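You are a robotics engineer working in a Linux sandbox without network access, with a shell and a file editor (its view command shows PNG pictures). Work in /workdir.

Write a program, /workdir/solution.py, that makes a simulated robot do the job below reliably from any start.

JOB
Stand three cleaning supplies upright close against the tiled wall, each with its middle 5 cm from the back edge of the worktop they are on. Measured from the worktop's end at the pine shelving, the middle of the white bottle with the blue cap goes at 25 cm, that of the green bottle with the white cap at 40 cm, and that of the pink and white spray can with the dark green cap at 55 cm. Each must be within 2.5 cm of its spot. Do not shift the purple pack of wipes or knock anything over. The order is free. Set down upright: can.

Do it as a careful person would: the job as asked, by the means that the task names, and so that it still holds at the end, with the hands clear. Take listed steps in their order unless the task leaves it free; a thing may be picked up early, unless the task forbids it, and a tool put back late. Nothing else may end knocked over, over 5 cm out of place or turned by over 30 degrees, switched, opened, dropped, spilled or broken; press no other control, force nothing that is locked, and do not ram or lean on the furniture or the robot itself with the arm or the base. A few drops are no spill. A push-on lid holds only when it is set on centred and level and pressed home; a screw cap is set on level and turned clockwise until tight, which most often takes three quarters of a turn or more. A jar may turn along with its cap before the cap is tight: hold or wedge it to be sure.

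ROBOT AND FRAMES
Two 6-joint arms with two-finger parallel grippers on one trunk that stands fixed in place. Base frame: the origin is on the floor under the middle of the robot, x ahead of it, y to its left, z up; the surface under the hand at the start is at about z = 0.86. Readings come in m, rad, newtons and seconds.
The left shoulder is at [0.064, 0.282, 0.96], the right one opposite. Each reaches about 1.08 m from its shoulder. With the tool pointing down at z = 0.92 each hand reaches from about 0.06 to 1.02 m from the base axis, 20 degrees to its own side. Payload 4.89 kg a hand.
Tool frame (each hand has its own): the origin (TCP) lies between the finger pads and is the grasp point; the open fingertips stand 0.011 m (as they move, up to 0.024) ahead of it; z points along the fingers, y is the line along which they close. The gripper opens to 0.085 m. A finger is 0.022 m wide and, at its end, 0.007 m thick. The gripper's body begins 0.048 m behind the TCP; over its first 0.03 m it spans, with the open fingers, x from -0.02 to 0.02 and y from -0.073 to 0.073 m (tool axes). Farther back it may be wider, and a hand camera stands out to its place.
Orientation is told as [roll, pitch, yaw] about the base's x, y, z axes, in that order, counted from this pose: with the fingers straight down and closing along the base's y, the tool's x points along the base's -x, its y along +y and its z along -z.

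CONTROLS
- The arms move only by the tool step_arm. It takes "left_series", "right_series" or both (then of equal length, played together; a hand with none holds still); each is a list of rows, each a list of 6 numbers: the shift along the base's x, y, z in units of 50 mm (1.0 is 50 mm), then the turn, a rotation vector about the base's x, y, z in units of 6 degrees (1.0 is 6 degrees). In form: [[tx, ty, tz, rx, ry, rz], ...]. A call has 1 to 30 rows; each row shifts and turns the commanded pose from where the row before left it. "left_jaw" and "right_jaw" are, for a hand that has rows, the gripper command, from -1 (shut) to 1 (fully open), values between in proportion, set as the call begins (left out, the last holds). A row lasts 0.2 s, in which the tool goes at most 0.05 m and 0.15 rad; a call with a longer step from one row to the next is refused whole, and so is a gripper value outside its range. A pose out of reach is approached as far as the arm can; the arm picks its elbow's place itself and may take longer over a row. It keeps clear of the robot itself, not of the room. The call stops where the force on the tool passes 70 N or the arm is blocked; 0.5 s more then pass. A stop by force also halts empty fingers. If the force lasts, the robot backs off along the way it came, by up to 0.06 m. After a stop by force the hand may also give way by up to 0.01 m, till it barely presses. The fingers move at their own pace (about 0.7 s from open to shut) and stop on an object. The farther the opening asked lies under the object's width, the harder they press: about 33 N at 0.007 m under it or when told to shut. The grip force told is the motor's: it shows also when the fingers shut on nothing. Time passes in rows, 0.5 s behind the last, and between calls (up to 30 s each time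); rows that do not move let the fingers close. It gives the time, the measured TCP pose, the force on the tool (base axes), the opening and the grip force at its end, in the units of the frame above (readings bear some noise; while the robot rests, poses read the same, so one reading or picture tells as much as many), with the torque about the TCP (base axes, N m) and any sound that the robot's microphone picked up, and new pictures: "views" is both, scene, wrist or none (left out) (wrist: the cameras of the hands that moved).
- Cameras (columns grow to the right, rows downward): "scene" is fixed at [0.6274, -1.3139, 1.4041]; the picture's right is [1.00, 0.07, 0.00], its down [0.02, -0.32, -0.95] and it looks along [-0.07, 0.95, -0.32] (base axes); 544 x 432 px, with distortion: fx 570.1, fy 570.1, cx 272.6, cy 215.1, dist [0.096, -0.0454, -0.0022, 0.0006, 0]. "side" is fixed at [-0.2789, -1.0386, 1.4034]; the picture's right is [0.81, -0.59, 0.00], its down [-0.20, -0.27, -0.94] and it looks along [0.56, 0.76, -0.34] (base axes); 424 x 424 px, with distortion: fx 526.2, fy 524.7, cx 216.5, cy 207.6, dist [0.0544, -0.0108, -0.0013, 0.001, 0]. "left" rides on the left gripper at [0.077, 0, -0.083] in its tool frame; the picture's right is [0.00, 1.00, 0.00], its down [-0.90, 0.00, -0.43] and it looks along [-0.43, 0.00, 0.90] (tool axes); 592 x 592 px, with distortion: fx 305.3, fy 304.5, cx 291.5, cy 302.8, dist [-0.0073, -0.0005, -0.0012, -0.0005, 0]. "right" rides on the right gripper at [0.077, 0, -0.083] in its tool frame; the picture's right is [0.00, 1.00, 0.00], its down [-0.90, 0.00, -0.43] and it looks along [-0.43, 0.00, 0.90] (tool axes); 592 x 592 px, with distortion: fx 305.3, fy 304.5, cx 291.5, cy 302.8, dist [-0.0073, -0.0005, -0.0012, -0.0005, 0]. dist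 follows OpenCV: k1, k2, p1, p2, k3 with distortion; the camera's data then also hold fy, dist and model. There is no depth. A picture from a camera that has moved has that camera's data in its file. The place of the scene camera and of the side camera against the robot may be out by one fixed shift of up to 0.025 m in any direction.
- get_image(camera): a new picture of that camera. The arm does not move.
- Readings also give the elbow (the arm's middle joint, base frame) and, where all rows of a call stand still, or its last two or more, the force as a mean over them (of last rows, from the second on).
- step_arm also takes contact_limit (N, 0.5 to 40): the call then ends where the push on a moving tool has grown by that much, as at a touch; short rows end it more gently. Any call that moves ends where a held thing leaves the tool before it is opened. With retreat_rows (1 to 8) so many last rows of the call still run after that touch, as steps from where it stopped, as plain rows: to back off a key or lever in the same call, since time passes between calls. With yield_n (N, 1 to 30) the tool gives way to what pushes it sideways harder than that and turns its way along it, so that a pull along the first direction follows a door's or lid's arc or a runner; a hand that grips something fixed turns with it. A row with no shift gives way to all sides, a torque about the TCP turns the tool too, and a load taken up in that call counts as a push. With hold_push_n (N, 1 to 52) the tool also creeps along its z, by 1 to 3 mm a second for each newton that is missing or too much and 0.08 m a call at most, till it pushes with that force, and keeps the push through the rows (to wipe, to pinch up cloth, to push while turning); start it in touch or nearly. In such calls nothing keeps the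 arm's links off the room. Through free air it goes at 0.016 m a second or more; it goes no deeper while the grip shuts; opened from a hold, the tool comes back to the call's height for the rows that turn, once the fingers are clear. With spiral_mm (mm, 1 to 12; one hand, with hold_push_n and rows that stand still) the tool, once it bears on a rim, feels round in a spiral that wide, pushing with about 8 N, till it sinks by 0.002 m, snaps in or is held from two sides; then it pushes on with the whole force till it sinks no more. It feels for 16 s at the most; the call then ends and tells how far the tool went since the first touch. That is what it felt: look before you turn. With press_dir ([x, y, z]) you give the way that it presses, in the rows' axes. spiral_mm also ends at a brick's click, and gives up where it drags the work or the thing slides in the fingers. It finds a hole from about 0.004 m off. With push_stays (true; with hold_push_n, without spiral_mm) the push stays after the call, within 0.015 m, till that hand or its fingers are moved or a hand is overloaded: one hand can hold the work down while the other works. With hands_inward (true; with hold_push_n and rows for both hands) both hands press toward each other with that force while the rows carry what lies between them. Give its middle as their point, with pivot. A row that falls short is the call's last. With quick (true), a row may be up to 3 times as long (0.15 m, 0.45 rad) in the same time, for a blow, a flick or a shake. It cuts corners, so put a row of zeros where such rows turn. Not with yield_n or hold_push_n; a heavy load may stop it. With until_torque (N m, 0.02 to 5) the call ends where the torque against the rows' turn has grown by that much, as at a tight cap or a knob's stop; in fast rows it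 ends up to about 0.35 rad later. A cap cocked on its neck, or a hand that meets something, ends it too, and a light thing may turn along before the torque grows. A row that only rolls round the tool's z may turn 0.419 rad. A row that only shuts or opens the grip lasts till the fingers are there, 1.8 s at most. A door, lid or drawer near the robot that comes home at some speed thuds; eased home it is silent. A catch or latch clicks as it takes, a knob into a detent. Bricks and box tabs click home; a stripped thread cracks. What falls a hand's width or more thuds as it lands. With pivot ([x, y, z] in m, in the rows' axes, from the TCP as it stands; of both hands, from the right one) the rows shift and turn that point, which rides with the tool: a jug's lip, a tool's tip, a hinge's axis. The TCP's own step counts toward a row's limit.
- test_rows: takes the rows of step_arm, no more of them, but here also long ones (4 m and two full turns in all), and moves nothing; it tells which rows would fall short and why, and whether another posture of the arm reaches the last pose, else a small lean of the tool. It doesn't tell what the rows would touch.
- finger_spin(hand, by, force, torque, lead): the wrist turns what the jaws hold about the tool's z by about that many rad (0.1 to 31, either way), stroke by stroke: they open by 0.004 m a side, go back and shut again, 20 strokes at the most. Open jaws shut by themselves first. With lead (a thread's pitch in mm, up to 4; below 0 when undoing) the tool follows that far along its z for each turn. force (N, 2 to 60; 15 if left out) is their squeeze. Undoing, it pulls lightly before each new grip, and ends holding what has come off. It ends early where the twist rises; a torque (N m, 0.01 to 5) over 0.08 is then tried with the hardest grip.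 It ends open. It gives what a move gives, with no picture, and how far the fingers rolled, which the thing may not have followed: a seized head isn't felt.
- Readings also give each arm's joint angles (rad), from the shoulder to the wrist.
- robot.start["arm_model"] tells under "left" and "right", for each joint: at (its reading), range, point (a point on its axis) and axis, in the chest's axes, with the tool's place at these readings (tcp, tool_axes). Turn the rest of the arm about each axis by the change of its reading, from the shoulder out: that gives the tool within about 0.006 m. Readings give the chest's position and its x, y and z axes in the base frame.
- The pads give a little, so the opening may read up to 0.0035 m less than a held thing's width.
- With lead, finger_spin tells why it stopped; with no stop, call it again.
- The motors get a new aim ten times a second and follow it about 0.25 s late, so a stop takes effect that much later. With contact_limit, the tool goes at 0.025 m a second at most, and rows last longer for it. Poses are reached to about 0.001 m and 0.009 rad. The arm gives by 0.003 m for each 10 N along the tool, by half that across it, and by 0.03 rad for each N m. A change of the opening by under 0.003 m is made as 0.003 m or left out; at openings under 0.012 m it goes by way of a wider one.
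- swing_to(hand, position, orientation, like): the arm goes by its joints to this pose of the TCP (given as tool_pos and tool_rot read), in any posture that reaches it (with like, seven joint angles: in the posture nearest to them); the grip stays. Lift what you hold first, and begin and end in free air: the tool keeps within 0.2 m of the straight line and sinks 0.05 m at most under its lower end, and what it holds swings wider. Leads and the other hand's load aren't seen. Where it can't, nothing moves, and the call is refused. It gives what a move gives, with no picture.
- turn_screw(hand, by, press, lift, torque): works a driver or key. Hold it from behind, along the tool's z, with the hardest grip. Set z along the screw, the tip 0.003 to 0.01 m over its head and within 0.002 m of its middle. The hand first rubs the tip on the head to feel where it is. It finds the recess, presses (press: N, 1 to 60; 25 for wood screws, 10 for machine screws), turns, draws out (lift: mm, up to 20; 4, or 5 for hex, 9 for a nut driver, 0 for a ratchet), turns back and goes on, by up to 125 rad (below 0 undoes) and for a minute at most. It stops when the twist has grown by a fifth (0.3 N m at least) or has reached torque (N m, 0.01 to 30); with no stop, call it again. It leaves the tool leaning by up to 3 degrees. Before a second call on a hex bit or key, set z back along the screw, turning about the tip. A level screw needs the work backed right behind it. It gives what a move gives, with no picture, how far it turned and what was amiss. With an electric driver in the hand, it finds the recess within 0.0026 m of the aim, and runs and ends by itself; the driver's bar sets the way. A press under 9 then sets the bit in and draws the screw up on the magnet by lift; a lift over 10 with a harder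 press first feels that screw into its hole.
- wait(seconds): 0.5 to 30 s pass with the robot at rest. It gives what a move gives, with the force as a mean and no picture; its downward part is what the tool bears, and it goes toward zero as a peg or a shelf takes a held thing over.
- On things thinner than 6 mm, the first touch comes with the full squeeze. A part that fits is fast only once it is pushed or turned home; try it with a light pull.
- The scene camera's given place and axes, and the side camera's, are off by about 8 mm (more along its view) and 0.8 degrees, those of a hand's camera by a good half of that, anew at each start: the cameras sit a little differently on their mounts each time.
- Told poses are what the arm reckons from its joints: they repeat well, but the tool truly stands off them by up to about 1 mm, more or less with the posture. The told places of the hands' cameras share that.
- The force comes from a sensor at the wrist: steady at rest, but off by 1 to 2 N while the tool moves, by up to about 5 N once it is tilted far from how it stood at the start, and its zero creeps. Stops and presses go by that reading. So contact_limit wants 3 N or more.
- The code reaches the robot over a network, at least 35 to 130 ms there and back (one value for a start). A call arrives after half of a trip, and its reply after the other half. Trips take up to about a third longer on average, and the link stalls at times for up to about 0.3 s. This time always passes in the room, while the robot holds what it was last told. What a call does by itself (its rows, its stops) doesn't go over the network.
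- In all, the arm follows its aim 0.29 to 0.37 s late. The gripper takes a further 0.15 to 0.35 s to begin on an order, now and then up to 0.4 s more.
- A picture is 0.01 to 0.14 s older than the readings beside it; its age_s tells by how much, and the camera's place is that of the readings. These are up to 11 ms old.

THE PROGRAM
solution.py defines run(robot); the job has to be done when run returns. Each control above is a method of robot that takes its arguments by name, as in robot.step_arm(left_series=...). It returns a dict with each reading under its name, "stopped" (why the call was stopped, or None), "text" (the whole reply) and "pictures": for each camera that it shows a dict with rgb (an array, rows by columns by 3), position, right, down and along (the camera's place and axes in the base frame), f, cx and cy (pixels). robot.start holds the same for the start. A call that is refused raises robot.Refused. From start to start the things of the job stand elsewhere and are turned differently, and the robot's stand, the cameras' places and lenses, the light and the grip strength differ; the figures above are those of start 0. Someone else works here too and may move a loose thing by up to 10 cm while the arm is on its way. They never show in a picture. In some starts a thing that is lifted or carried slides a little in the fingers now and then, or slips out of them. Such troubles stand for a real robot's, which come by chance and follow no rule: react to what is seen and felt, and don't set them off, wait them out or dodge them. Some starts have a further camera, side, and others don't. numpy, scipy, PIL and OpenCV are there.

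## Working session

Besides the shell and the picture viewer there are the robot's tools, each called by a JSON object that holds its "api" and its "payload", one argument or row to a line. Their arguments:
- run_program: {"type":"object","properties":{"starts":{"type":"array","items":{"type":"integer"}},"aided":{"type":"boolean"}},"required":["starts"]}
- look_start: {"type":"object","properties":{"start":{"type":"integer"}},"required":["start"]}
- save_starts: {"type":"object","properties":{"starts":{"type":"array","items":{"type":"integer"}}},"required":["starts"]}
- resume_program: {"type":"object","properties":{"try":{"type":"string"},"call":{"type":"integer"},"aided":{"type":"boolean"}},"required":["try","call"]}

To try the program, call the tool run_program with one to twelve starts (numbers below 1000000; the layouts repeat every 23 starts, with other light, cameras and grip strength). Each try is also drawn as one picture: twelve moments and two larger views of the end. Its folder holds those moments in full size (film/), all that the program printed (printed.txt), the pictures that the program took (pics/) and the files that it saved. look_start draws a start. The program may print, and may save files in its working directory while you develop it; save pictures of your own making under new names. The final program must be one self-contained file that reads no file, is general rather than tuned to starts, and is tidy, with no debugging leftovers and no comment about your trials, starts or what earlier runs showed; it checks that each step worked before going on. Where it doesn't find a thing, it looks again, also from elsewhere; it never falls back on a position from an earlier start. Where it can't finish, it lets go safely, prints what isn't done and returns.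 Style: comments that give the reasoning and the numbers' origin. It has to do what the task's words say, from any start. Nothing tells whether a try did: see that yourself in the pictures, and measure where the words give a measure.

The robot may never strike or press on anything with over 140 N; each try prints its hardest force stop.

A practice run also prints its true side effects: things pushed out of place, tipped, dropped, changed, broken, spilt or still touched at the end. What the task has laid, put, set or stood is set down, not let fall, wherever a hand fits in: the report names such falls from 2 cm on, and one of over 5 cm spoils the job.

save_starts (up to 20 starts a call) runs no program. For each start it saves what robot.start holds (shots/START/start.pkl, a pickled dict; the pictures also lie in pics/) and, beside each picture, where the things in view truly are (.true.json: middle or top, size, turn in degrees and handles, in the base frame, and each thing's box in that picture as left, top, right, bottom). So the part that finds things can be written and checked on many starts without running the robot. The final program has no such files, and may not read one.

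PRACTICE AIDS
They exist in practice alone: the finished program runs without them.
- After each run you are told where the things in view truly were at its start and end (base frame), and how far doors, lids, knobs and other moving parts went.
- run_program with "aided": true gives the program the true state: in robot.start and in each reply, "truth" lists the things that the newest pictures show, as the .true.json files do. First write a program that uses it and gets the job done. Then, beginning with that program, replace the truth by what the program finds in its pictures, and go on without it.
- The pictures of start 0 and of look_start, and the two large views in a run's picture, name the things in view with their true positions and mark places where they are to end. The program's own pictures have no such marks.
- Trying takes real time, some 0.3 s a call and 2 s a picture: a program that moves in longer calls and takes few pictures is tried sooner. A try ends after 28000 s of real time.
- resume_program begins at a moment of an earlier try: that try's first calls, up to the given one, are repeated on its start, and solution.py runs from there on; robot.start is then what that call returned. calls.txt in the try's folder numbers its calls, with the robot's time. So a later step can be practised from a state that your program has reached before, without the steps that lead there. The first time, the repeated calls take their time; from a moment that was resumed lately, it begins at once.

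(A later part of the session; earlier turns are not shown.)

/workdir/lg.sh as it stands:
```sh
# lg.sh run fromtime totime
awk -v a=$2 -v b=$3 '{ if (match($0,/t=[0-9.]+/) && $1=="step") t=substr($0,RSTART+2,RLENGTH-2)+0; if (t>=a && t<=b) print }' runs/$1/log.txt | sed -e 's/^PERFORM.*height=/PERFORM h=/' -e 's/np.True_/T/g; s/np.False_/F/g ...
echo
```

{"api": "run_program", "payload": {
  "starts": [185,188,190,191,192,194,195,196,197,199]
}}

```text
start 185: the program ran to its end; ended at 803 s after 354 calls; force stops 0; side effects: none; picture: runs/018_start185/film.png
truly, at the start (base frame, m): cream cleaner middle [0.572, 0.302, 0.963], turned 0.0 degrees; kitchen unit worktop top [0.591, -0.253, 0.86], turned -90.0 degrees; washing-up liquid middle [0.391, 0.182, 0.972], turned 0.0 degrees; air freshener can middle [0.42, -0.262, 0.957], turned -47.0 degrees; pack of floor wipes middle [0.246, -0.441, 0.886], turned 92.0 degrees; cream cleaner flip lid middle [0.572, 0.302, 1.07], turned to -0.0 degrees (shut 0.0, open 150.0); lid middle [0.42, -0.262, 1.05], turned -47.0 degrees; wooden scrubbing brush middle [0.54, 0.23, 0.907], turned 0.0 degrees; towel roll middle [0.616, 0.48, 1.051]; vinegar mister button middle [0.703, 0.37, 0.981], slid to -0.0 (shut 0.0, open 0.004); vinegar mister cap middle [0.703, 0.37, 0.978], turned -70.0 degrees; sponge middle [0.53, -0.22, 0.876]; water mister button middle [0.734, 0.321, 0.981], slid to -0.0 (shut 0.0, open 0.004); water mister cap middle [0.734, 0.321, 0.978], turned -70.0 degrees; steel scourer middle [0.64, -0.28, 0.877]; soap mister button middle [0.75, 0.378, 0.981], slid to -0.0 (shut 0.0, open 0.004)
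truly, at the end (base frame, m): cream cleaner middle [0.936, 0.145, 0.963], turned 23.0 degrees; kitchen unit worktop top [0.591, -0.253, 0.86], turned -90.0 degrees; washing-up liquid middle [0.94, -0.004, 0.973], turned 2.0 degrees; air freshener can middle [0.936, -0.153, 0.957], turned -51.0 degrees; pack of floor wipes middle [0.246, -0.441, 0.886], turned 92.0 degrees; sesame jar middle [0.582, 0.518, 1.544], turned -90.0 degrees; dishwasher sign middle [0.621, 0.528, 1.278], turned 0.0 degrees; semolina jar middle [0.562, 0.648, 1.539], turned -92.0 degrees
truly, parts that move: cream cleaner flip lid turns from 0 (shut) to 150 (open) degrees: -0 at the start, -0 to -0 on the way, -0 at the end; vinegar mister button slides from 0 (shut) to 4 (open) mm: -0 at the start, -0 to -0 on the way, -0 at the end; water mister button slides from 0 (shut) to 4 (open) mm: -0 at the start, -0 to -0 on the way, -0 at the end; soap mister button slides from 0 (shut) to 4 (open) mm: -0 at the start, -0 to -0 on the way, -0 at the end; top kitchen unit drawer slides from 0 (shut) to 655 (open) mm: 0 at the start, 0 to 0 on the way, 0 at the end; second kitchen unit drawer slides from 0 (shut) to 655 (open) mm: 0 at the start, 0 to 0 on the way, 0 at the end
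e tool; the comman
The spray can needs another try: it slipped out of the fingers.
spray l h200 t-80 w1 yaw -69 op75 ->[0.23 0.56] DRAG
  lies [0.128 0.407 0.028] 110  0
spray r h100 t52 w1 yaw 110 op85 ->[0.05 0.55] 
  lies [0.267 0.46  0.028] 110  0
  stop t=251 stopped in row 12 (right hand): the held thing left the tool; the comm
The spray can needs another try: it slipped out of the fingers.
spray r h100 t52 w1 yaw 108 op85 ->[0.05 0.55] 
  lies [0.317 0.405 0.028] 108  0
  stop t=297 stopped in row 5 (right hand): the force on the tool changed by as muc
The spray can needs another try: the right arm was stopped: stopped in row 5 (right hand): the force on the tool changed by as much as was asked; the commanded pose now lies on the row's line, as far along as the tool got.
spray r h100 t52 w1 yaw 108 op85 ->[0.05 0.55] 
  lies [0.317 0.405 0.028] 108  0
  stop t=340 stopped in row 5 (right hand): the force on the tool changed by as muc
The spray can needs another try: the right arm was stopped: stopped in row 5 (right hand): the force on the tool changed by as much as was asked; the commanded pose now lies on the row's line, as far along as the tool got.
spray r h100 t52 w1 yaw 108 op85 ->[0.05 0.55] 
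  lies [0.317 0.404 0.028] 108  0
  stop t=383 stopped in row 5 (right hand): the force on the tool changed by as muc
The spray can needs another try: the right arm was stopped: stopped in row 5 (right hand): the force on the tool changed by as much as was asked; the commanded pose now lies on the row's line, as far along as the tool got.
spray l h25 t-90 w1 yaw -71 op78 ->[0.26 0.46] DRAG
  lies [0.317 0.404 0.028] 108  0
spray r h100 t52 w1 yaw 107 op85 ->[0.05 0.55] 
  lies [0.293 0.355 0.028] 107  0
  stop t=503 stopped in row 11 (right hand): the held thing left the tool; the comm
The spray can needs another try: it slipped out of the fingers.
spray r h100 t52 w1 yaw 107 op85 ->[0.05 0.55] 
  lies [0.344 0.339 0.028] 107  0
  stop t=565 stopped in row 9 (right hand): the held thing left the tool; the comma
The spray can needs another try: it slipped out of the fingers.
spray r h100 t115 w1 yaw 38 op85 ->[0.32 0.42] lying
  lies [0.217 0.202 0.028] 38  0
spray l h100 t52 w1 yaw 38 op85 ->[0.05 0.55] 
  lies [0.264 0.374 0.028] 38  0
white r h120 t55 w0 yaw 7 op85 ->[0.05 0.25] 
Done: the white bottle stands 5 mm from its spot.
Done: the green bottle stands 1 mm from its spot.
Done: the spray can stands 2 mm from its spot.
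clock 803 real 922 pics 130

start 188: the program ran to its end; ended at 253 s after 118 calls; force stops 0; side effects: none; picture: runs/018_start188/film.png
truly, at the start (base frame, m): cream cleaner middle [0.475, -0.131, 0.963], turned 0.0 degrees; kitchen unit worktop top [0.641, -0.303, 0.86], turned -90.0 degrees; washing-up liquid middle [0.366, -0.042, 0.972], turned 0.0 degrees; air freshener can middle [0.373, -0.497, 0.957], turned 117.0 degrees; pack of floor wipes middle [0.326, -0.735, 0.886], turned 163.0 degrees; cream cleaner flip lid middle [0.475, -0.131, 1.07], turned to -0.0 degrees (shut 0.0, open 150.0); wooden scrubbing brush middle [0.59, 0.18, 0.907], turned 0.0 degrees; lid middle [0.373, -0.497, 1.05], turned 117.0 degrees; water mister button middle [0.784, 0.271, 0.981], slid to -0.0 (shut 0.0, open 0.004); water mister cap middle [0.784, 0.271, 0.978], turned -70.0 degrees; vinegar mister cap middle [0.753, 0.32, 0.978], turned -70.0 degrees; spray arm middle [0.595, -0.07, 0.868], turned 84.0 degrees; towel roll middle [0.666, 0.43, 1.051]; sponge middle [0.58, -0.27, 0.876]; nail brush middle [0.665, -0.08, 0.877], turned 88.0 degrees; soap mister cap middle [0.8, 0.328, 0.978], turned -70.0 degrees
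truly, at the end (base frame, m): cream cleaner middle [0.987, 0.092, 0.963], turned 29.0 degrees; kitchen unit worktop top [0.641, -0.303, 0.86], turned -90.0 degrees; washing-up liquid middle [0.99, -0.06, 0.973], turned -3.0 degrees; air freshener can middle [0.985, -0.207, 0.957], turned -173.0 degrees; pack of floor wipes middle [0.326, -0.735, 0.886], turned 163.0 degrees
truly, parts that move: cream cleaner flip lid turns from 0 (shut) to 150 (open) degrees: -0 at the start, -0 to -0 on the way, -0 at the end; water mister button slides from 0 (shut) to 4 (open) mm: -0 at the start, -0 to -0 on the way, -0 at the end; vinegar mister button slides from 0 (shut) to 4 (open) mm: -0 at the start, -0 to -0 on the way, -0 at the end; soap mister button slides from 0 (shut) to 4 (open) mm: -0 at the start, -0 to -0 on the way, -0 at the end
room 1.044 0.342 -0.2
green r h105 t50 w0 yaw 2 op85 ->[0.05 0.4 ] 
white r h120 t55 w0 yaw 0 op85 ->[0.05 0.25] 
spray r h135 t56 w0 yaw -100 op85 ->[0.05 0.55] 
Done: the white bottle stands 5 mm from its spot.
Done: the green bottle stands 4 mm from its spot.
Done: the spray can stands 5 mm from its spot.
clock 252 real 317 pics 49

start 190: the program ran to its end; ended at 512 s after 237 calls; force stops 0; side effects: none; picture: runs/018_start190/film.png
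truly, at the start (base frame, m): cream cleaner middle [0.277, 0.185, 0.963], turned 0.0 degrees; kitchen unit worktop top [0.591, -0.253, 0.86], turned -90.0 degrees; washing-up liquid middle [0.554, 0.154, 0.972], turned 0.0 degrees; air freshener can middle [0.424, -0.192, 0.957], turned -64.0 degrees; pack of floor wipes middle [0.332, -0.516, 0.886], turned -168.0 degrees; cream cleaner flip lid middle [0.277, 0.185, 1.07], turned to -0.0 degrees (shut 0.0, open 150.0); lid middle [0.424, -0.192, 1.05], turned -64.0 degrees; sponge middle [0.53, -0.22, 0.876]; steel scourer middle [0.64, -0.28, 0.877]; vinegar bowl middle [0.55, -0.39, 0.894], turned 0.0 degrees; water jug middle [0.78, -0.39, 0.965], turned -160.0 degrees; wooden scrubbing brush middle [0.54, 0.23, 0.907], turned 0.0 degrees; nail brush middle [0.615, -0.03, 0.877], turned 88.0 degrees; spray arm middle [0.545, -0.02, 0.868], turned 84.0 degrees; mug middle [0.54, -0.56, 0.907], turned 150.0 degrees; towel roll middle [0.616, 0.48, 1.051]
truly, at the end (base frame, m): cream cleaner middle [0.938, 0.146, 0.963], turned 21.0 degrees; kitchen unit worktop top [0.591, -0.253, 0.86], turned -90.0 degrees; washing-up liquid middle [0.938, -0.004, 0.972], turned -10.0 degrees; air freshener can middle [0.935, -0.154, 0.957], turned -70.0 degrees; pack of floor wipes middle [0.332, -0.516, 0.886], turned -168.0 degrees; sesame jar middle [0.582, 0.518, 1.544], turned -90.0 degrees; sign slider middle [0.592, 0.523, 1.278], slid to 0.0 (shut 0.0, open 0.058); dishwasher sign middle [0.621, 0.528, 1.278], turned 0.0 degrees
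truly, parts that move: cream cleaner flip lid turns from 0 (shut) to 150 (open) degrees: -0 at the start, -0 to -0 on the way, -0 at the end; sign slider slides from 0 (shut) to 58 (open) mm: 0 at the start, 0 to 0 on the way, 0 at the end; water mister button slides from 0 (shut) to 4 (open) mm: -0 at the start, -0 to -0 on the way, -0 at the end; vinegar mister button slides from 0 (shut) to 4 (open) mm: -0 at the start, -0 to -0 on the way, -0 at the end; soap mister button slides from 0 (shut) to 4 (open) mm: -0 at the start, -0 to -0 on the way, -0 at the end; sesame jar lid turns from 0 (shut) to 150 (open) degrees: -0 at the start, -0 to -0 on the way, -0 at the end
room 0.991 0.395 0.1
green r h105 t50 w0 yaw 0 op85 ->[0.05 0.4 ] 
  slid h127 b12 t50
green r h105 t50 w0 yaw 8 op85 ->[0.05 0.4 ] 
spray r h138 t49 w0 yaw -20 op85 ->[0.05 0.55] 
  stop t=182 stopped in row 6 (right hand): the held thing left the tool; the comma
The spray can needs another try: it slipped out of the fingers.
spray r h138 t49 w0 yaw -20 op85 ->[0.05 0.55] 
  slid h148 b11 t49
  stop t=244 stopped in row 6 (right hand): the force on the tool changed by as muc
  slid h187 b3 t49
spray r h135 t56 w0 yaw -40 op85 ->[0.05 0.55] 
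  slid h159 b10 t54
spray r h135 t56 w0 yaw -40 op85 ->[0.05 0.55] 
white r h120 t55 w0 yaw 179 op85 ->[0.05 0.25] 
  stop t=411 stopped in row 13 (right hand): the held thing left the tool; the comm
The white bottle needs another try: it slipped out of the fingers.
white r h120 t55 w0 yaw -44 op85 ->[0.05 0.25] 
Done: the white bottle stands 3 mm from its spot.
Done: the green bottle stands 3 mm from its spot.
Done: the spray can stands 4 mm from its spot.
clock 512 real 609 pics 89

start 191: the program ran to its end; ended at 265 s after 118 calls; force stops 0; side effects: none; picture: runs/018_start191/film.png
truly, at the start (base frame, m): cream cleaner middle [0.38, 0.051, 0.963], turned 0.0 degrees; kitchen unit worktop top [0.591, -0.253, 0.86], turned -90.0 degrees; washing-up liquid middle [0.281, -0.1, 0.972], turned 0.0 degrees; air freshener can middle [0.418, -0.12, 0.957], turned 79.0 degrees; pack of floor wipes middle [0.299, -0.434, 0.886], turned 20.0 degrees; lid middle [0.418, -0.12, 1.05], turned 79.0 degrees; cream cleaner flip lid middle [0.38, 0.051, 1.07], turned to -0.0 degrees (shut 0.0, open 150.0); wooden scrubbing brush middle [0.54, 0.23, 0.907], turned 0.0 degrees; sponge middle [0.53, -0.22, 0.876]; steel scourer middle [0.64, -0.28, 0.877]; vinegar bowl middle [0.55, -0.39, 0.894], turned 0.0 degrees; water mister button middle [0.734, 0.321, 0.981], slid to -0.0 (shut 0.0, open 0.004); water mister cap middle [0.734, 0.321, 0.978], turned -70.0 degrees; towel roll middle [0.616, 0.48, 1.051]; soap mister cap middle [0.75, 0.378, 0.978], turned -70.0 degrees; water mister middle [0.734, 0.321, 0.915], turned -70.0 degrees
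truly, at the end (base frame, m): cream cleaner middle [0.938, 0.147, 0.963], turned 21.0 degrees; kitchen unit worktop top [0.591, -0.253, 0.86], turned -90.0 degrees; washing-up liquid middle [0.939, -0.005, 0.973], turned 18.0 degrees; air freshener can middle [0.938, -0.152, 0.957], turned 48.0 degrees; pack of floor wipes middle [0.299, -0.434, 0.886], turned 20.0 degrees; sign slider middle [0.592, 0.523, 1.278], slid to 0.0 (shut 0.0, open 0.058); dishwasher sign middle [0.621, 0.528, 1.278], turned 0.0 degrees
truly, parts that move: cream cleaner flip lid turns from 0 (shut) to 150 (open) degrees: -0 at the start, -0 to -0 on the way, -0 at the end; water mister button slides from 0 (shut) to 4 (open) mm: -0 at the start, -0 to -0 on the way, -0 at the end; sign slider slides from 0 (shut) to 58 (open) mm: 0 at the start, 0 to 0 on the way, 0 at the end; vinegar mister button slides from 0 (shut) to 4 (open) mm: -0 at the start, -0 to -0 on the way, -0 at the end; soap mister button slides from 0 (shut) to 4 (open) mm: -0 at the start, -0 to -0 on the way, -0 at the end
room 0.992 0.397 0.1
green l h105 t50 w0 yaw 2 op85 ->[0.05 0.4 ] 
spray r h138 t49 w0 yaw 0 op85 ->[0.05 0.55] 
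white r h120 t55 w0 yaw 0 op85 ->[0.05 0.25] 
Done: the white bottle stands 2 mm from its spot.
Done: the green bottle stands 2 mm from its spot.
Done: the spray can stands 2 mm from its spot.
clock 265 real 353 pics 49

start 192: the program ran to its end; ended at 265 s after 120 calls; force stops 0; side effects: none; picture: runs/018_start192/film.png
truly, at the start (base frame, m): cream cleaner middle [0.299, 0.132, 0.963], turned 0.0 degrees; kitchen unit worktop top [0.641, -0.303, 0.86], turned -90.0 degrees; washing-up liquid middle [0.275, -0.101, 0.972], turned 0.0 degrees; air freshener can middle [0.456, -0.501, 0.957], turned -52.0 degrees; pack of floor wipes middle [0.34, -0.675, 0.886], turned -10.0 degrees; cream cleaner flip lid middle [0.299, 0.132, 1.07], turned to -0.0 degrees (shut 0.0, open 150.0); lid middle [0.456, -0.501, 1.05], turned -52.0 degrees; vinegar bowl middle [0.6, -0.44, 0.894], turned 0.0 degrees; steel scourer middle [0.69, -0.33, 0.877]; sponge middle [0.58, -0.27, 0.876]; water jug middle [0.83, -0.44, 0.965], turned -160.0 degrees; wooden scrubbing brush middle [0.59, 0.18, 0.907], turned 0.0 degrees; mug middle [0.59, -0.61, 0.907], turned 150.0 degrees; spray arm middle [0.595, -0.07, 0.868], turned 84.0 degrees; nail brush middle [0.665, -0.08, 0.877], turned 88.0 degrees; water mister button middle [0.784, 0.271, 0.981], slid to -0.0 (shut 0.0, open 0.004)
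truly, at the end (base frame, m): cream cleaner middle [0.989, 0.094, 0.963], turned 20.0 degrees; kitchen unit worktop top [0.641, -0.303, 0.86], turned -90.0 degrees; washing-up liquid middle [0.989, -0.055, 0.973], turned 9.0 degrees; air freshener can middle [0.986, -0.207, 0.957], turned -2.0 degrees; pack of floor wipes middle [0.34, -0.675, 0.886], turned -10.0 degrees; sesame jar middle [0.632, 0.468, 1.544], turned -90.0 degrees; sign slider middle [0.642, 0.473, 1.278], slid to 0.0 (shut 0.0, open 0.058); semolina jar middle [0.612, 0.598, 1.539], turned -92.0 degrees
truly, parts that move: cream cleaner flip lid turns from 0 (shut) to 150 (open) degrees: -0 at the start, -0 to -0 on the way, -0 at the end; water mister button slides from 0 (shut) to 4 (open) mm: -0 at the start, -0 to -0 on the way, -0 at the end; sign slider slides from 0 (shut) to 58 (open) mm: 0 at the start, 0 to 0 on the way, 0 at the end; vinegar mister button slides from 0 (shut) to 4 (open) mm: -0 at the start, -0 to -0 on the way, -0 at the end; soap mister button slides from 0 (shut) to 4 (open) mm: -0 at the start, -0 to -0 on the way, -0 at the end; top kitchen unit drawer slides from 0 (shut) to 655 (open) mm: 0 at the start, 0 to 0 on the way, 0 at the end
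room 1.044 0.343 -0.2
green r h105 t50 w0 yaw -9 op85 ->[0.05 0.4 ] 
spray r h135 t56 w0 yaw -80 op85 ->[0.05 0.55] 
white r h120 t55 w0 yaw 10 op85 ->[0.05 0.25] 
Done: the white bottle stands 4 mm from its spot.
Done: the green bottle stands 4 mm from its spot.
Done: the spray can stands 4 mm from its spot.
clock 265 real 339 pics 50

start 194: the program ran to its end; ended at 331 s after 151 calls; force stops 0; side effects: none; picture: runs/018_start194/film.png
truly, at the start (base frame, m): cream cleaner middle [0.24, 0.183, 0.963], turned 0.0 degrees; kitchen unit worktop top [0.591, -0.253, 0.86], turned -90.0 degrees; washing-up liquid middle [0.246, -0.12, 0.972], turned 0.0 degrees; air freshener can middle [0.334, -0.086, 0.957], turned -105.0 degrees; pack of floor wipes middle [0.335, -0.535, 0.886], turned -151.0 degrees; wooden scrubbing brush middle [0.54, 0.23, 0.907], turned 0.0 degrees; steel scourer middle [0.64, -0.28, 0.877]; sponge middle [0.53, -0.22, 0.876]; water mister button middle [0.734, 0.321, 0.981], slid to -0.0 (shut 0.0, open 0.004); water mister cap middle [0.734, 0.321, 0.978], turned -70.0 degrees; cream cleaner flip lid middle [0.24, 0.183, 1.07], turned to -0.0 degrees (shut 0.0, open 150.0); vinegar bowl middle [0.55, -0.39, 0.894], turned 0.0 degrees; vinegar mister cap middle [0.703, 0.37, 0.978], turned -70.0 degrees; water jug middle [0.78, -0.39, 0.965], turned -160.0 degrees; towel roll middle [0.616, 0.48, 1.051]; lid middle [0.334, -0.086, 1.05], turned -105.0 degrees
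truly, at the end (base frame, m): cream cleaner middle [0.937, 0.144, 0.963], turned -160.0 degrees; kitchen unit worktop top [0.591, -0.253, 0.86], turned -90.0 degrees; washing-up liquid middle [0.937, -0.005, 0.972], turned 16.0 degrees; air freshener can middle [0.935, -0.153, 0.957], turned -115.0 degrees; pack of floor wipes middle [0.335, -0.535, 0.886], turned -151.0 degrees; sesame jar middle [0.582, 0.518, 1.544], turned -90.0 degrees; dishwasher sign middle [0.621, 0.528, 1.278], turned 0.0 degrees
truly, parts that move: water mister button slides from 0 (shut) to 4 (open) mm: -0 at the start, -0 to -0 on the way, -0 at the end; cream cleaner flip lid turns from 0 (shut) to 150 (open) degrees: -0 at the start, -0 to -0 on the way, -0 at the end; vinegar mister button slides from 0 (shut) to 4 (open) mm: -0 at the start, -0 to -0 on the way, -0 at the end; soap mister button slides from 0 (shut) to 4 (open) mm: -0 at the start, -0 to -0 on the way, -0 at the end
room 0.991 0.394 -0.0
green r h105 t50 w0 yaw -17 op85 ->[0.05 0.4 ] 
  slid h112 b22 t50
  slid h112 b30 t50
green r h105 t50 w0 yaw 14 op85 ->[0.05 0.4 ] 
spray r h135 t56 w0 yaw -20 op85 ->[0.05 0.55] 
white r h120 t55 w0 yaw 179 op85 ->[0.05 0.25] 
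Done: the white bottle stands 2 mm from its spot.
Done: the green bottle stands 2 mm from its spot.
Done: the spray can stands 3 mm from its spot.
clock 331 real 435 pics 62

start 195: the program ran to its end; ended at 266 s after 120 calls; force stops 0; side effects: none; picture: runs/018_start195/film.png
truly, at the start (base frame, m): cream cleaner middle [0.441, 0.379, 0.963], turned 0.0 degrees; kitchen unit worktop top [0.591, -0.253, 0.86], turned -90.0 degrees; washing-up liquid middle [0.452, 0.19, 0.972], turned 0.0 degrees; air freshener can middle [0.325, -0.037, 0.957], turned 12.0 degrees; pack of floor wipes middle [0.286, -0.304, 0.886], turned 7.0 degrees; cream cleaner flip lid middle [0.441, 0.379, 1.07], turned to -0.0 degrees (shut 0.0, open 150.0); towel roll middle [0.616, 0.48, 1.051]; wooden scrubbing brush middle [0.54, 0.23, 0.907], turned 0.0 degrees; lid middle [0.325, -0.037, 1.05], turned 12.0 degrees; vinegar mister button middle [0.703, 0.37, 0.981], slid to -0.0 (shut 0.0, open 0.004); vinegar mister cap middle [0.703, 0.37, 0.978], turned -70.0 degrees; sign slider middle [0.592, 0.523, 1.278], slid to 0.0 (shut 0.0, open 0.058); sponge middle [0.53, -0.22, 0.876]; dishwasher sign middle [0.621, 0.528, 1.278], turned 0.0 degrees; water mister button middle [0.734, 0.321, 0.981], slid to -0.0 (shut 0.0, open 0.004); water mister cap middle [0.734, 0.321, 0.978], turned -70.0 degrees
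truly, at the end (base frame, m): cream cleaner middle [0.937, 0.144, 0.963], turned 9.0 degrees; kitchen unit worktop top [0.591, -0.253, 0.86], turned -90.0 degrees; washing-up liquid middle [0.939, -0.005, 0.972], turned 6.0 degrees; air freshener can middle [0.938, -0.153, 0.957], turned -18.0 degrees; pack of floor wipes middle [0.286, -0.304, 0.886], turned 7.0 degrees; sign slider middle [0.592, 0.523, 1.278], slid to 0.0 (shut 0.0, open 0.058); dishwasher sign middle [0.621, 0.528, 1.278], turned 0.0 degrees
truly, parts that move: cream cleaner flip lid turns from 0 (shut) to 150 (open) degrees: -0 at the start, -0 to -0 on the way, -0 at the end; vinegar mister button slides from 0 (shut) to 4 (open) mm: -0 at the start, -0 to -0 on the way, -0 at the end; sign slider slides from 0 (shut) to 58 (open) mm: 0 at the start, 0 to 0 on the way, 0 at the end; water mister button slides from 0 (shut) to 4 (open) mm: -0 at the start, -0 to -0 on the way, -0 at the end; soap mister button slides from 0 (shut) to 4 (open) mm: -0 at the start, -0 to -0 on the way, -0 at the end
room 0.992 0.395 -0.0
spray r h135 t56 w0 yaw 0 op85 ->[0.05 0.55] 
green r h105 t50 w0 yaw -5 op85 ->[0.05 0.4 ] 
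white r h120 t55 w0 yaw 25 op85 ->[0.05 0.25] 
Done: the white bottle stands 5 mm from its spot.
Done: the green bottle stands 2 mm from its spot.
Done: the spray can stands 1 mm from its spot.
clock 266 real 345 pics 50

start 196: the program ran to its end; ended at 441 s after 182 calls; force stops 0; side effects: none; picture: runs/018_start196/film.png
truly, at the start (base frame, m): cream cleaner middle [0.551, 0.404, 0.963], turned 0.0 degrees; kitchen unit worktop top [0.641, -0.203, 0.86], turned -90.0 degrees; washing-up liquid middle [0.376, 0.124, 0.972], turned 0.0 degrees; air freshener can middle [0.387, 0.021, 0.957], turned 129.0 degrees; pack of floor wipes middle [0.334, -0.153, 0.886], turned -42.0 degrees; cream cleaner flip lid middle [0.551, 0.404, 1.07], turned to -0.0 degrees (shut 0.0, open 150.0); lid middle [0.387, 0.021, 1.05], turned 129.0 degrees; towel roll middle [0.666, 0.53, 1.051]; sign slider middle [0.642, 0.573, 1.278], slid to 0.0 (shut 0.0, open 0.058); dishwasher sign middle [0.671, 0.578, 1.278], turned 0.0 degrees; vinegar mister button middle [0.753, 0.42, 0.981], slid to -0.0 (shut 0.0, open 0.004); vinegar mister cap middle [0.753, 0.42, 0.978], turned -70.0 degrees; sponge middle [0.58, -0.17, 0.876]; water mister button middle [0.784, 0.371, 0.981], slid to -0.0 (shut 0.0, open 0.004); water mister cap middle [0.784, 0.371, 0.978], turned -70.0 degrees; wooden scrubbing brush middle [0.59, 0.28, 0.907], turned 0.0 degrees
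truly, at the end (base frame, m): cream cleaner middle [0.987, 0.195, 0.963], turned 2.0 degrees; kitchen unit worktop top [0.641, -0.203, 0.86], turned -90.0 degrees; washing-up liquid middle [0.988, 0.044, 0.973], turned 11.0 degrees; air freshener can middle [0.988, -0.105, 0.957], turned 98.0 degrees; pack of floor wipes middle [0.334, -0.153, 0.886], turned -42.0 degrees
truly, parts that move: cream cleaner flip lid turns from 0 (shut) to 150 (open) degrees: -0 at the start, -0 to -0 on the way, -0 at the end; sign slider slides from 0 (shut) to 58 (open) mm: 0 at the start, 0 to 0 on the way, 0 at the end; vinegar mister button slides from 0 (shut) to 4 (open) mm: -0 at the start, -0 to -0 on the way, -0 at the end; water mister button slides from 0 (shut) to 4 (open) mm: -0 at the start, -0 to -0 on the way, -0 at the end; soap mister button slides from 0 (shut) to 4 (open) mm: -0 at the start, -0 to -0 on the way, -0 at the end; top kitchen unit drawer slides from 0 (shut) to 655 (open) mm: 0 at the start, 0 to 0 on the way, 0 at the end; second kitchen unit drawer slides from 0 (shut) to 655 (open) mm: 0 at the start, 0 to 0 on the way, 0 at the end
room 1.043 0.444 -0.1
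green r h105 t50 w0 yaw -1 op85 ->[0.05 0.4 ] 
spray r h135 t56 w0 yaw 0 op85 ->[0.05 0.55] 
white l h143 t37 w1 yaw 87 op85 ->[0.49 0.09] 
  stop t=216 stopped in row 4 (left hand): the force on the tool changed by as much
The white bottle needs another try: the left arm was stopped: stopped in row 4 (left hand): the force on the tool changed by as much as was asked; the commanded pose now lies on the row's line, as far along as the tool got.
white l h143 t37 w1 yaw 86 op85 ->[0.49 0.09] 
  stop t=269 stopped in row 4 (left hand): the force on the tool changed by as much
The white bottle needs another try: the left arm was stopped: stopped in row 4 (left hand): the force on the tool changed by as much as was asked; the commanded pose now lies on the row's line, as far along as the tool got.
white l h143 t37 w1 yaw 86 op85 ->[0.49 0.09] 
white l h143 t37 w0 yaw 1 op85 ->[0.05 0.25] 
Done: the white bottle stands 3 mm from its spot.
Done: the green bottle stands 3 mm from its spot.
Done: the spray can stands 0 mm from its spot.
clock 441 real 539 pics 72

start 197: the program ran to its end; ended at 848 s after 312 calls; force stops 0; side effects: none; picture: runs/018_start197/film.png
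truly, at the start (base frame, m): cream cleaner middle [0.528, 0.534, 0.963], turned 0.0 degrees; kitchen unit worktop top [0.591, -0.053, 0.86], turned -90.0 degrees; washing-up liquid middle [0.272, 0.446, 0.972], turned 0.0 degrees; air freshener can middle [0.263, 0.097, 0.957], turned -17.0 degrees; pack of floor wipes middle [0.321, -0.152, 0.886], turned 141.0 degrees; lid middle [0.263, 0.097, 1.05], turned -17.0 degrees; cream cleaner flip lid middle [0.528, 0.534, 1.07], turned to -0.0 degrees (shut 0.0, open 150.0); wooden scrubbing brush middle [0.54, 0.43, 0.907], turned 0.0 degrees; sponge middle [0.53, -0.02, 0.876]; towel roll middle [0.616, 0.68, 1.051]; vinegar bowl middle [0.55, -0.19, 0.894], turned 0.0 degrees; sign slider middle [0.592, 0.723, 1.278], slid to 0.0 (shut 0.0, open 0.058); vinegar mister button middle [0.703, 0.57, 0.981], slid to -0.0 (shut 0.0, open 0.004); vinegar mister cap middle [0.703, 0.57, 0.978], turned -70.0 degrees; steel scourer middle [0.64, -0.08, 0.877]; spray arm middle [0.545, 0.18, 0.868], turned 84.0 degrees
truly, at the end (base frame, m): cream cleaner middle [0.935, 0.345, 0.963], turned 28.0 degrees; kitchen unit worktop top [0.591, -0.053, 0.86], turned -90.0 degrees; washing-up liquid middle [0.935, 0.193, 0.972], turned 0.0 degrees; air freshener can middle [0.935, 0.045, 0.957], turned -37.0 degrees; pack of floor wipes middle [0.321, -0.152, 0.886], turned 141.0 degrees
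truly, parts that move: cream cleaner flip lid turns from 0 (shut) to 150 (open) degrees: -0 at the start, -0 to -0 on the way, -0 at the end; sign slider slides from 0 (shut) to 58 (open) mm: 0 at the start, 0 to 0 on the way, 0 at the end; vinegar mister button slides from 0 (shut) to 4 (open) mm: -0 at the start, -0 to -0 on the way, -0 at the end; water mister button slides from 0 (shut) to 4 (open) mm: -0 at the start, -0 to -0 on the way, -0 at the end; soap mister button slides from 0 (shut) to 4 (open) mm: -0 at the start, -0 to -0 on the way, -0 at the end; top kitchen unit drawer slides from 0 (shut) to 655 (open) mm: 0 at the start, 0 to 0 on the way, 0 at the end
room 0.988 0.595 0.1
spray l h135 t56 w0 yaw 20 op85 ->[0.05 0.55] 
green l h105 t50 w0 yaw 155 op85 ->[0.05 0.4 ] 
The green bottle needs another try: the fingers shut to 58 mm.
green l h105 t50 w0 yaw 156 op85 ->[0.05 0.4 ] 
The green bottle needs another try: the fingers shut to 57 mm.
green l h105 t50 w0 yaw 155 op85 ->[0.05 0.4 ] 
The green bottle needs another try: the fingers shut to 58 mm.
green r h105 t50 w1 yaw 87 op85 ->[0.72 0.25] 
green l h105 t50 w0 yaw 70 op85 ->[0.05 0.4 ] 
The green bottle needs another try: the fingers shut to 58 mm.
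green l h105 t50 w0 yaw 69 op85 ->[0.05 0.4 ] 
The green bottle needs another try: the fingers shut to 57 mm.
green l h105 t50 w0 yaw 72 op85 ->[0.05 0.4 ] 
The green bottle needs another try: the fingers shut to 58 mm.
green r h105 t50 w1 yaw 140 op85 ->[0.71 0.35] 
green l h105 t50 w0 yaw 43 op85 ->[0.05 0.4 ] 
white l h143 t37 w1 yaw 86 op85 ->[0.47 0.16] 
white l h120 t55 w0 yaw 51 op85 ->[0.05 0.25] 
Done: the white bottle stands 4 mm from its spot.
Done: the green bottle stands 6 mm from its spot.
Done: the spray can stands 5 mm from its spot.
clock 848 real 913 pics 115

start 199: the program ran to its end; ended at 314 s after 148 calls; force stops 0; side effects: none; picture: runs/018_start199/film.png
truly, at the start (base frame, m): cream cleaner middle [0.409, 0.117, 0.963], turned 0.0 degrees; kitchen unit worktop top [0.591, -0.303, 0.86], turned -90.0 degrees; washing-up liquid middle [0.269, -0.114, 0.972], turned 0.0 degrees; air freshener can middle [0.457, -0.173, 0.957], turned 29.0 degrees; pack of floor wipes middle [0.332, -0.801, 0.886], turned -100.0 degrees; cream cleaner flip lid middle [0.409, 0.117, 1.07], turned to -0.0 degrees (shut 0.0, open 150.0); lid middle [0.457, -0.173, 1.05], turned 29.0 degrees; wooden scrubbing brush middle [0.54, 0.18, 0.907], turned 0.0 degrees; sponge middle [0.53, -0.27, 0.876]; steel scourer middle [0.64, -0.33, 0.877]; spray arm middle [0.545, -0.07, 0.868], turned 84.0 degrees; nail brush middle [0.615, -0.08, 0.877], turned 88.0 degrees; water mister button middle [0.734, 0.271, 0.981], slid to -0.0 (shut 0.0, open 0.004); water mister cap middle [0.734, 0.271, 0.978], turned -70.0 degrees; vinegar mister cap middle [0.703, 0.32, 0.978], turned -70.0 degrees; vinegar bowl middle [0.55, -0.44, 0.894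], turned 0.0 degrees
truly, at the end (base frame, m): cream cleaner middle [0.938, 0.093, 0.963], turned 20.0 degrees; kitchen unit worktop top [0.591, -0.303, 0.86], turned -90.0 degrees; washing-up liquid middle [0.938, -0.056, 0.972], turned 1.0 degrees; air freshener can middle [0.936, -0.204, 0.958], turned 28.0 degrees; pack of floor wipes middle [0.332, -0.801, 0.886], turned -100.0 degrees; dishwasher sign middle [0.621, 0.478, 1.278], turned 0.0 degrees
truly, parts that move: cream cleaner flip lid turns from 0 (shut) to 150 (open) degrees: -0 at the start, -0 to -0 on the way, -0 at the end; water mister button slides from 0 (shut) to 4 (open) mm: -0 at the start, -0 to -0 on the way, -0 at the end; vinegar mister button slides from 0 (shut) to 4 (open) mm: -0 at the start, -0 to -0 on the way, -0 at the end; soap mister button slides from 0 (shut) to 4 (open) mm: -0 at the start, -0 to -0 on the way, -0 at the end; top kitchen unit drawer slides from 0 (shut) to 655 (open) mm: 0 at the start, 0 to 0 on the way, 0 at the end
room 0.992 0.343 -0.0
green l h105 t50 w0 yaw -2 op85 ->[0.05 0.4 ] 
white r h120 t55 w0 yaw 1 op85 ->[0.05 0.25] 
  stop t=144 stopped in row 3 (right hand): the force on the tool changed by as muc
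  slid h199 b11 t54
  slid h225 b15 t55
white r h120 t55 w0 yaw 19 op85 ->[0.05 0.25] 
spray r h135 t56 w0 yaw -20 op85 ->[0.05 0.55] 
  slid h214 b12 t55
Done: the white bottle stands 4 mm from its spot.
Done: the green bottle stands 5 mm from its spot.
Done: the spray can stands 5 mm from its spot.
clock 314 real 401 pics 60
```

```bash
cd /workdir; sh lg.sh 018_start197 95 175; echo ......; grep -h "_jaw': -1" runs/018_*/log.txt | awk '{for(i=1;i<=NF;i++) if($i=="w") printf "%s ", $(i+1)}'; echo; echo ......; sh lg.sh 018_start196 190 280; echo ......; sh lg.sh 018_start185 275 305
```

```text
r t=97.3 [0.57, -0.026, 1.26, 0.384, -0.005] w 0.0852 F [0.8, -0.9, -0.5] pic18 pic19
l t=100.6 [0.36, 0.199, 1.37, 0.006, 0.002] w 0.0852 F [0.1, 0.0, 0.2]
r t=103.8 [0.359, -0.25, 1.37, 0.003, 0.003] w 0.0852 F [0.8, 0.0, -0.6] pic20 pic21
l t=110.3 [0.27, 0.33, 1.42, -0.0, 0.0] w 0.0852 F [-0.1, -0.3, 0.2]
r t=112.5 [0.27, -0.33, 1.42, -0.002, 0.004] w 0.0852 F [0.4, 0.2, -0.3]
SURVEY 4 [('white', [0.528, 0.534, 0.96], -3, T, '', 90, 0.56), ('green', [0.272, 0.445, 0.96], -4, T, '', 90, 0.77), ('spray', [0.935, 0.043, 0.96], 0, T, '', 90, 0.5)]
PERFORM h=0.105, back=0.012, tilt=0.8726646259971648, across_wide=False) left
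l t=122.1 [0.284, 0.439, 1.135, 0.871, 2.713] w 0.0852 F [1.3, 0.2, -1.5] pic22 |  refit [0.2727, 0.446, 0.96] -4 1 0.51 |  refit [0.272, 0.4456, 0.96] 2 5 0.66
l t=126.7 [0.283, 0.44, 1.049, 0.873, 2.71] w 0.0852 F [1.4, 0.5, -1.5] {'cl': 6}  pic23 |  refit [0.2779, 0.4438, 0.96] -4 1 0.22 |  refit [0.2722, 0.4457, 0.96] 2 6 0.48
l t=131.3 [0.283, 0.441, 0.965, 0.873, 2.71] w 0.0852 F [1.5, 0.3, -1.4] {'cl': 6} 
l t=133.9 [0.283, 0.441, 0.965, 0.871, 2.705] w 0.0584 F [1.5, 0.5, -1.3] {'left_jaw': -1.0} 
l t=136.4 [0.283, 0.441, 0.965, 0.871, 2.705] w 0.0852 F [1.6, 0.6, -1.5] {'left_jaw': 1.0} 
l t=139.8 [0.283, 0.441, 1.135, 0.871, 2.705] w 0.0852 F [1.6, 0.9, -2.1]
l t=144.4 [0.346, 0.284, 1.231, 0.417, 0.936] w 0.0852 F [1.0, 0.0, -0.5]
l t=148.9 [0.27, 0.329, 1.42, -0.0, 0.004] w 0.0852 F [0.1, 0.1, -0.2]
l t=152.1 [0.569, 0.364, 1.26, 0.379, -0.001] w 0.0852 F [0.1, 0.0, -0.2]
r t=155.8 [0.569, -0.026, 1.26, 0.382, -0.003] w 0.0852 F [-0.1, -0.8, -0.8] pic24 pic25
l t=159.1 [0.359, 0.2, 1.37, 0.005, 0.003] w 0.0852 F [0.4, -0.1, 0.0]
r t=162.2 [0.36, -0.25, 1.37, 0.004, 0.004] w 0.0852 F [0.1, -0.3, -0.4] pic26 pic27
l t=169.1 [0.27, 0.329, 1.42, -0.003, 0.002] w 0.0852 F [0.0, -0.2, -0.1]
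r t=171.2 [0.27, -0.33, 1.42, -0.005, -0.003] w 0.0852 F [-0.1, 0.4, -0.3]
SURVEY 4 [('white', [0.528, 0.534, 0.96], -2, T, '', 89, 0.55), ('green', [0.271, 0.446, 0.96], -3, T, '', 89, 0.77), ('spray', [0.935, 0.043, 0.96], 0, T, '', 90, 0.49)]
PERFORM h=0.105, back=0.012, tilt=0.8726646259971648, across_wide=False) left

......
0.05 0.0564 0.0 0.0568 0.0568 0.0 0.0568 0.0568 0.0 0.0568 0.0 0.0568 0.0568 0.0468 0.0495 0.0456 0.0567 0.0496 0.0525 0.0565 0.0 0.0565 0.0567 0.0567 0.0565 0.0456 0.0 0.0456 0.0496 0.0564 0.0456 0.0521 0.0562 0.0479 0.0548 0.0496 0.0569 0.0456 0.0564 0.0508 0.052 0.0496 0.0569 0.0788 0.0451 0.0568 0.0584 0.0572 0.058 0.0776 0.0576 0.0572 0.058 0.0776 0.0496 0.0788 0.0456 0.0496 0.0451 0.0437 0.0455 0.057 
......

r t=191.8 [0.27, -0.329, 1.42, -0.0, 0.005] w 0.0852 F [0.5, 1.0, -0.3]
SURVEY 4 [('white', [0.552, 0.404, 0.96], 177, T, '', 89, 0.52), ('green', [0.989, 0.042, 0.96], 7, T, '', 89, 0.4), ('spray', [0.992, -0.106, 0.96], 0, T, '', 90, 0.42)]
PERFORM h=0.143, back=0.004, tilt=0.6457718232379019, across_wide=True) left
l t=208.9 [0.552, 0.4, 1.135, 0.648, 1.525] w 0.0852 F [0.1, 0.2, 0.6] pic36 |  refit [0.5505, 0.4044, 0.96] 177 1 0.59 |  refit [0.5515, 0.404, 0.96] 179 5 0.54
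l t=212.8 [0.552, 0.4, 1.07, 0.644, 1.525] w 0.0852 F [0.4, 0.3, 1.4] {'cl': 6}  pic37 |  refit [0.5504, 0.4053, 0.96] 177 1 0.6 |  refit [0.5507, 0.4042, 0.96] -178 6 0.56
l t=215.9 [0.55, 0.4, 1.024, 0.641, 1.526] w 0.0852 F [-0.4, -0.3, 2.1] {'cl': 6} stopped in row 4 (left hand) CONTACT
l t=217.9 [0.55, 0.4, 1.024, 0.641, 1.526] w 0.0852 F [0.6, -0.8, 0.4] {'left_jaw': 1.0} 
l t=220.8 [0.55, 0.4, 1.135, 0.641, 1.526] w 0.0852 F [1.0, 0.4, -0.5]
l t=225.2 [0.27, 0.331, 1.419, 0.002, 0.005] w 0.0852 F [0.2, 0.3, -0.6]
l t=228.8 [0.622, 0.215, 1.26, 0.384, -0.003] w 0.0852 F [-0.5, 0.9, -0.1]
r t=232.3 [0.621, -0.175, 1.261, 0.384, -0.003] w 0.0852 F [-0.4, -0.4, 0.5] pic38 pic39
l t=235.6 [0.359, 0.2, 1.37, 0.004, 0.003] w 0.0852 F [0.8, 0.3, -0.1]
r t=238.6 [0.36, -0.25, 1.37, -0.001, 0.002] w 0.0852 F [0.3, 0.8, -0.6] pic40 pic41
l t=244.4 [0.271, 0.33, 1.42, -0.007, -0.005] w 0.0852 F [0.9, 0.4, -0.1]
r t=246.6 [0.27, -0.33, 1.421, -0.001, 0.003] w 0.0852 F [0.9, 0.7, -0.7]
SURVEY 4 [('white', [0.552, 0.404, 0.96], 176, T, '', 89, 0.51), ('green', [0.99, 0.042, 0.96], 7, T, '', 90, 0.41), ('spray', [0.992, -0.106, 0.96], 0, T, '', 90, 0.42)]
PERFORM h=0.143, back=0.004, tilt=0.6457718232379019, across_wide=True) left
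l t=261.7 [0.551, 0.4, 1.135, 0.647, 1.508] w 0.0852 F [0.9, -0.3, 0.6] pic42 |  refit [0.5504, 0.4038, 0.96] 176 1 0.6 |  refit [0.5516, 0.404, 0.96] 177 5 0.53
l t=265.6 [0.551, 0.4, 1.07, 0.644, 1.507] w 0.0852 F [1.1, 0.4, 0.8] {'cl': 6}  pic43 |  refit [0.5504, 0.405, 0.96] 176 1 0.61 |  refit [0.5507, 0.4044, 0.96] -179 6 0.56
l t=268.7 [0.551, 0.401, 1.025, 0.642, 1.507] w 0.0852 F [-0.2, -0.6, 2.4] {'cl': 6} stopped in row 4 (left hand) CONTACT
l t=270.7 [0.551, 0.401, 1.025, 0.644, 1.506] w 0.0852 F [0.3, -0.2, 0.7] {'left_jaw': 1.0} 
l t=273.6 [0.55, 0.401, 1.134, 0.648, 1.506] w 0.0852 F [0.3, 0.3, 0.1]
l t=278.0 [0.27, 0.33, 1.42, -0.0, -0.002] w 0.0852 F [0.3, -0.2, 0.0]

......

l t=281.4 [0.27, 0.33, 1.42, -0.004, -0.005] w 0.0853 F [0.7, -0.6, -0.3]
r t=283.5 [0.27, -0.33, 1.42, -0.004, -0.002] w 0.0853 F [0.2, 0.1, 0.1]
SURVEY 4 [('white', [0.573, 0.303, 0.96], -1, T, '', 90, 0.58), ('green', [0.941, -0.004, 0.96], 2, T, '', 89, 0.33), ('spray', [0.677, -0.016, 0.888], 108, F, '', 0, 0.55)]
PERFORM h=0.1, back=np.float64(0.008488713333390508), tilt=np.float64(0.9075712110370514), across_wide=True) right
r t=289.5 [0.677, -0.016, 1.031, -0.662, 1.888] w 0.0853 F [-0.5, -0.9, 0.2] pic48 |  refit [0.6716, -0.0035, 0.888] 108 1 0.51 |  refit [0.6757, -0.0153, 0.888] 108 5 0.53
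r t=293.9 [0.676, -0.015, 0.947, -0.662, 1.886] w 0.0853 F [-0.2, -0.1, 0.0] {'cl': 6}  pic49 |  refit [0.6765, -0.0187, 0.888] 108 1 0.35 |  refit [0.6756, -0.0153, 0.888] 108 6 0.52
r t=296.6 [0.676, -0.015, 0.908, -0.667, 1.886] w 0.0853 F [0.5, 0.1, 1.3] {'cl': 6} stopped in row 5 (right hand) CONTACT
r t=298.5 [0.676, -0.015, 0.909, -0.667, 1.886] w 0.0853 F [0.3, -0.4, 0.8] {'right_jaw': 1.0} 
r t=301.3 [0.675, -0.015, 1.03, -0.667, 1.887] w 0.0853 F [0.7, 0.2, 0.2]
```

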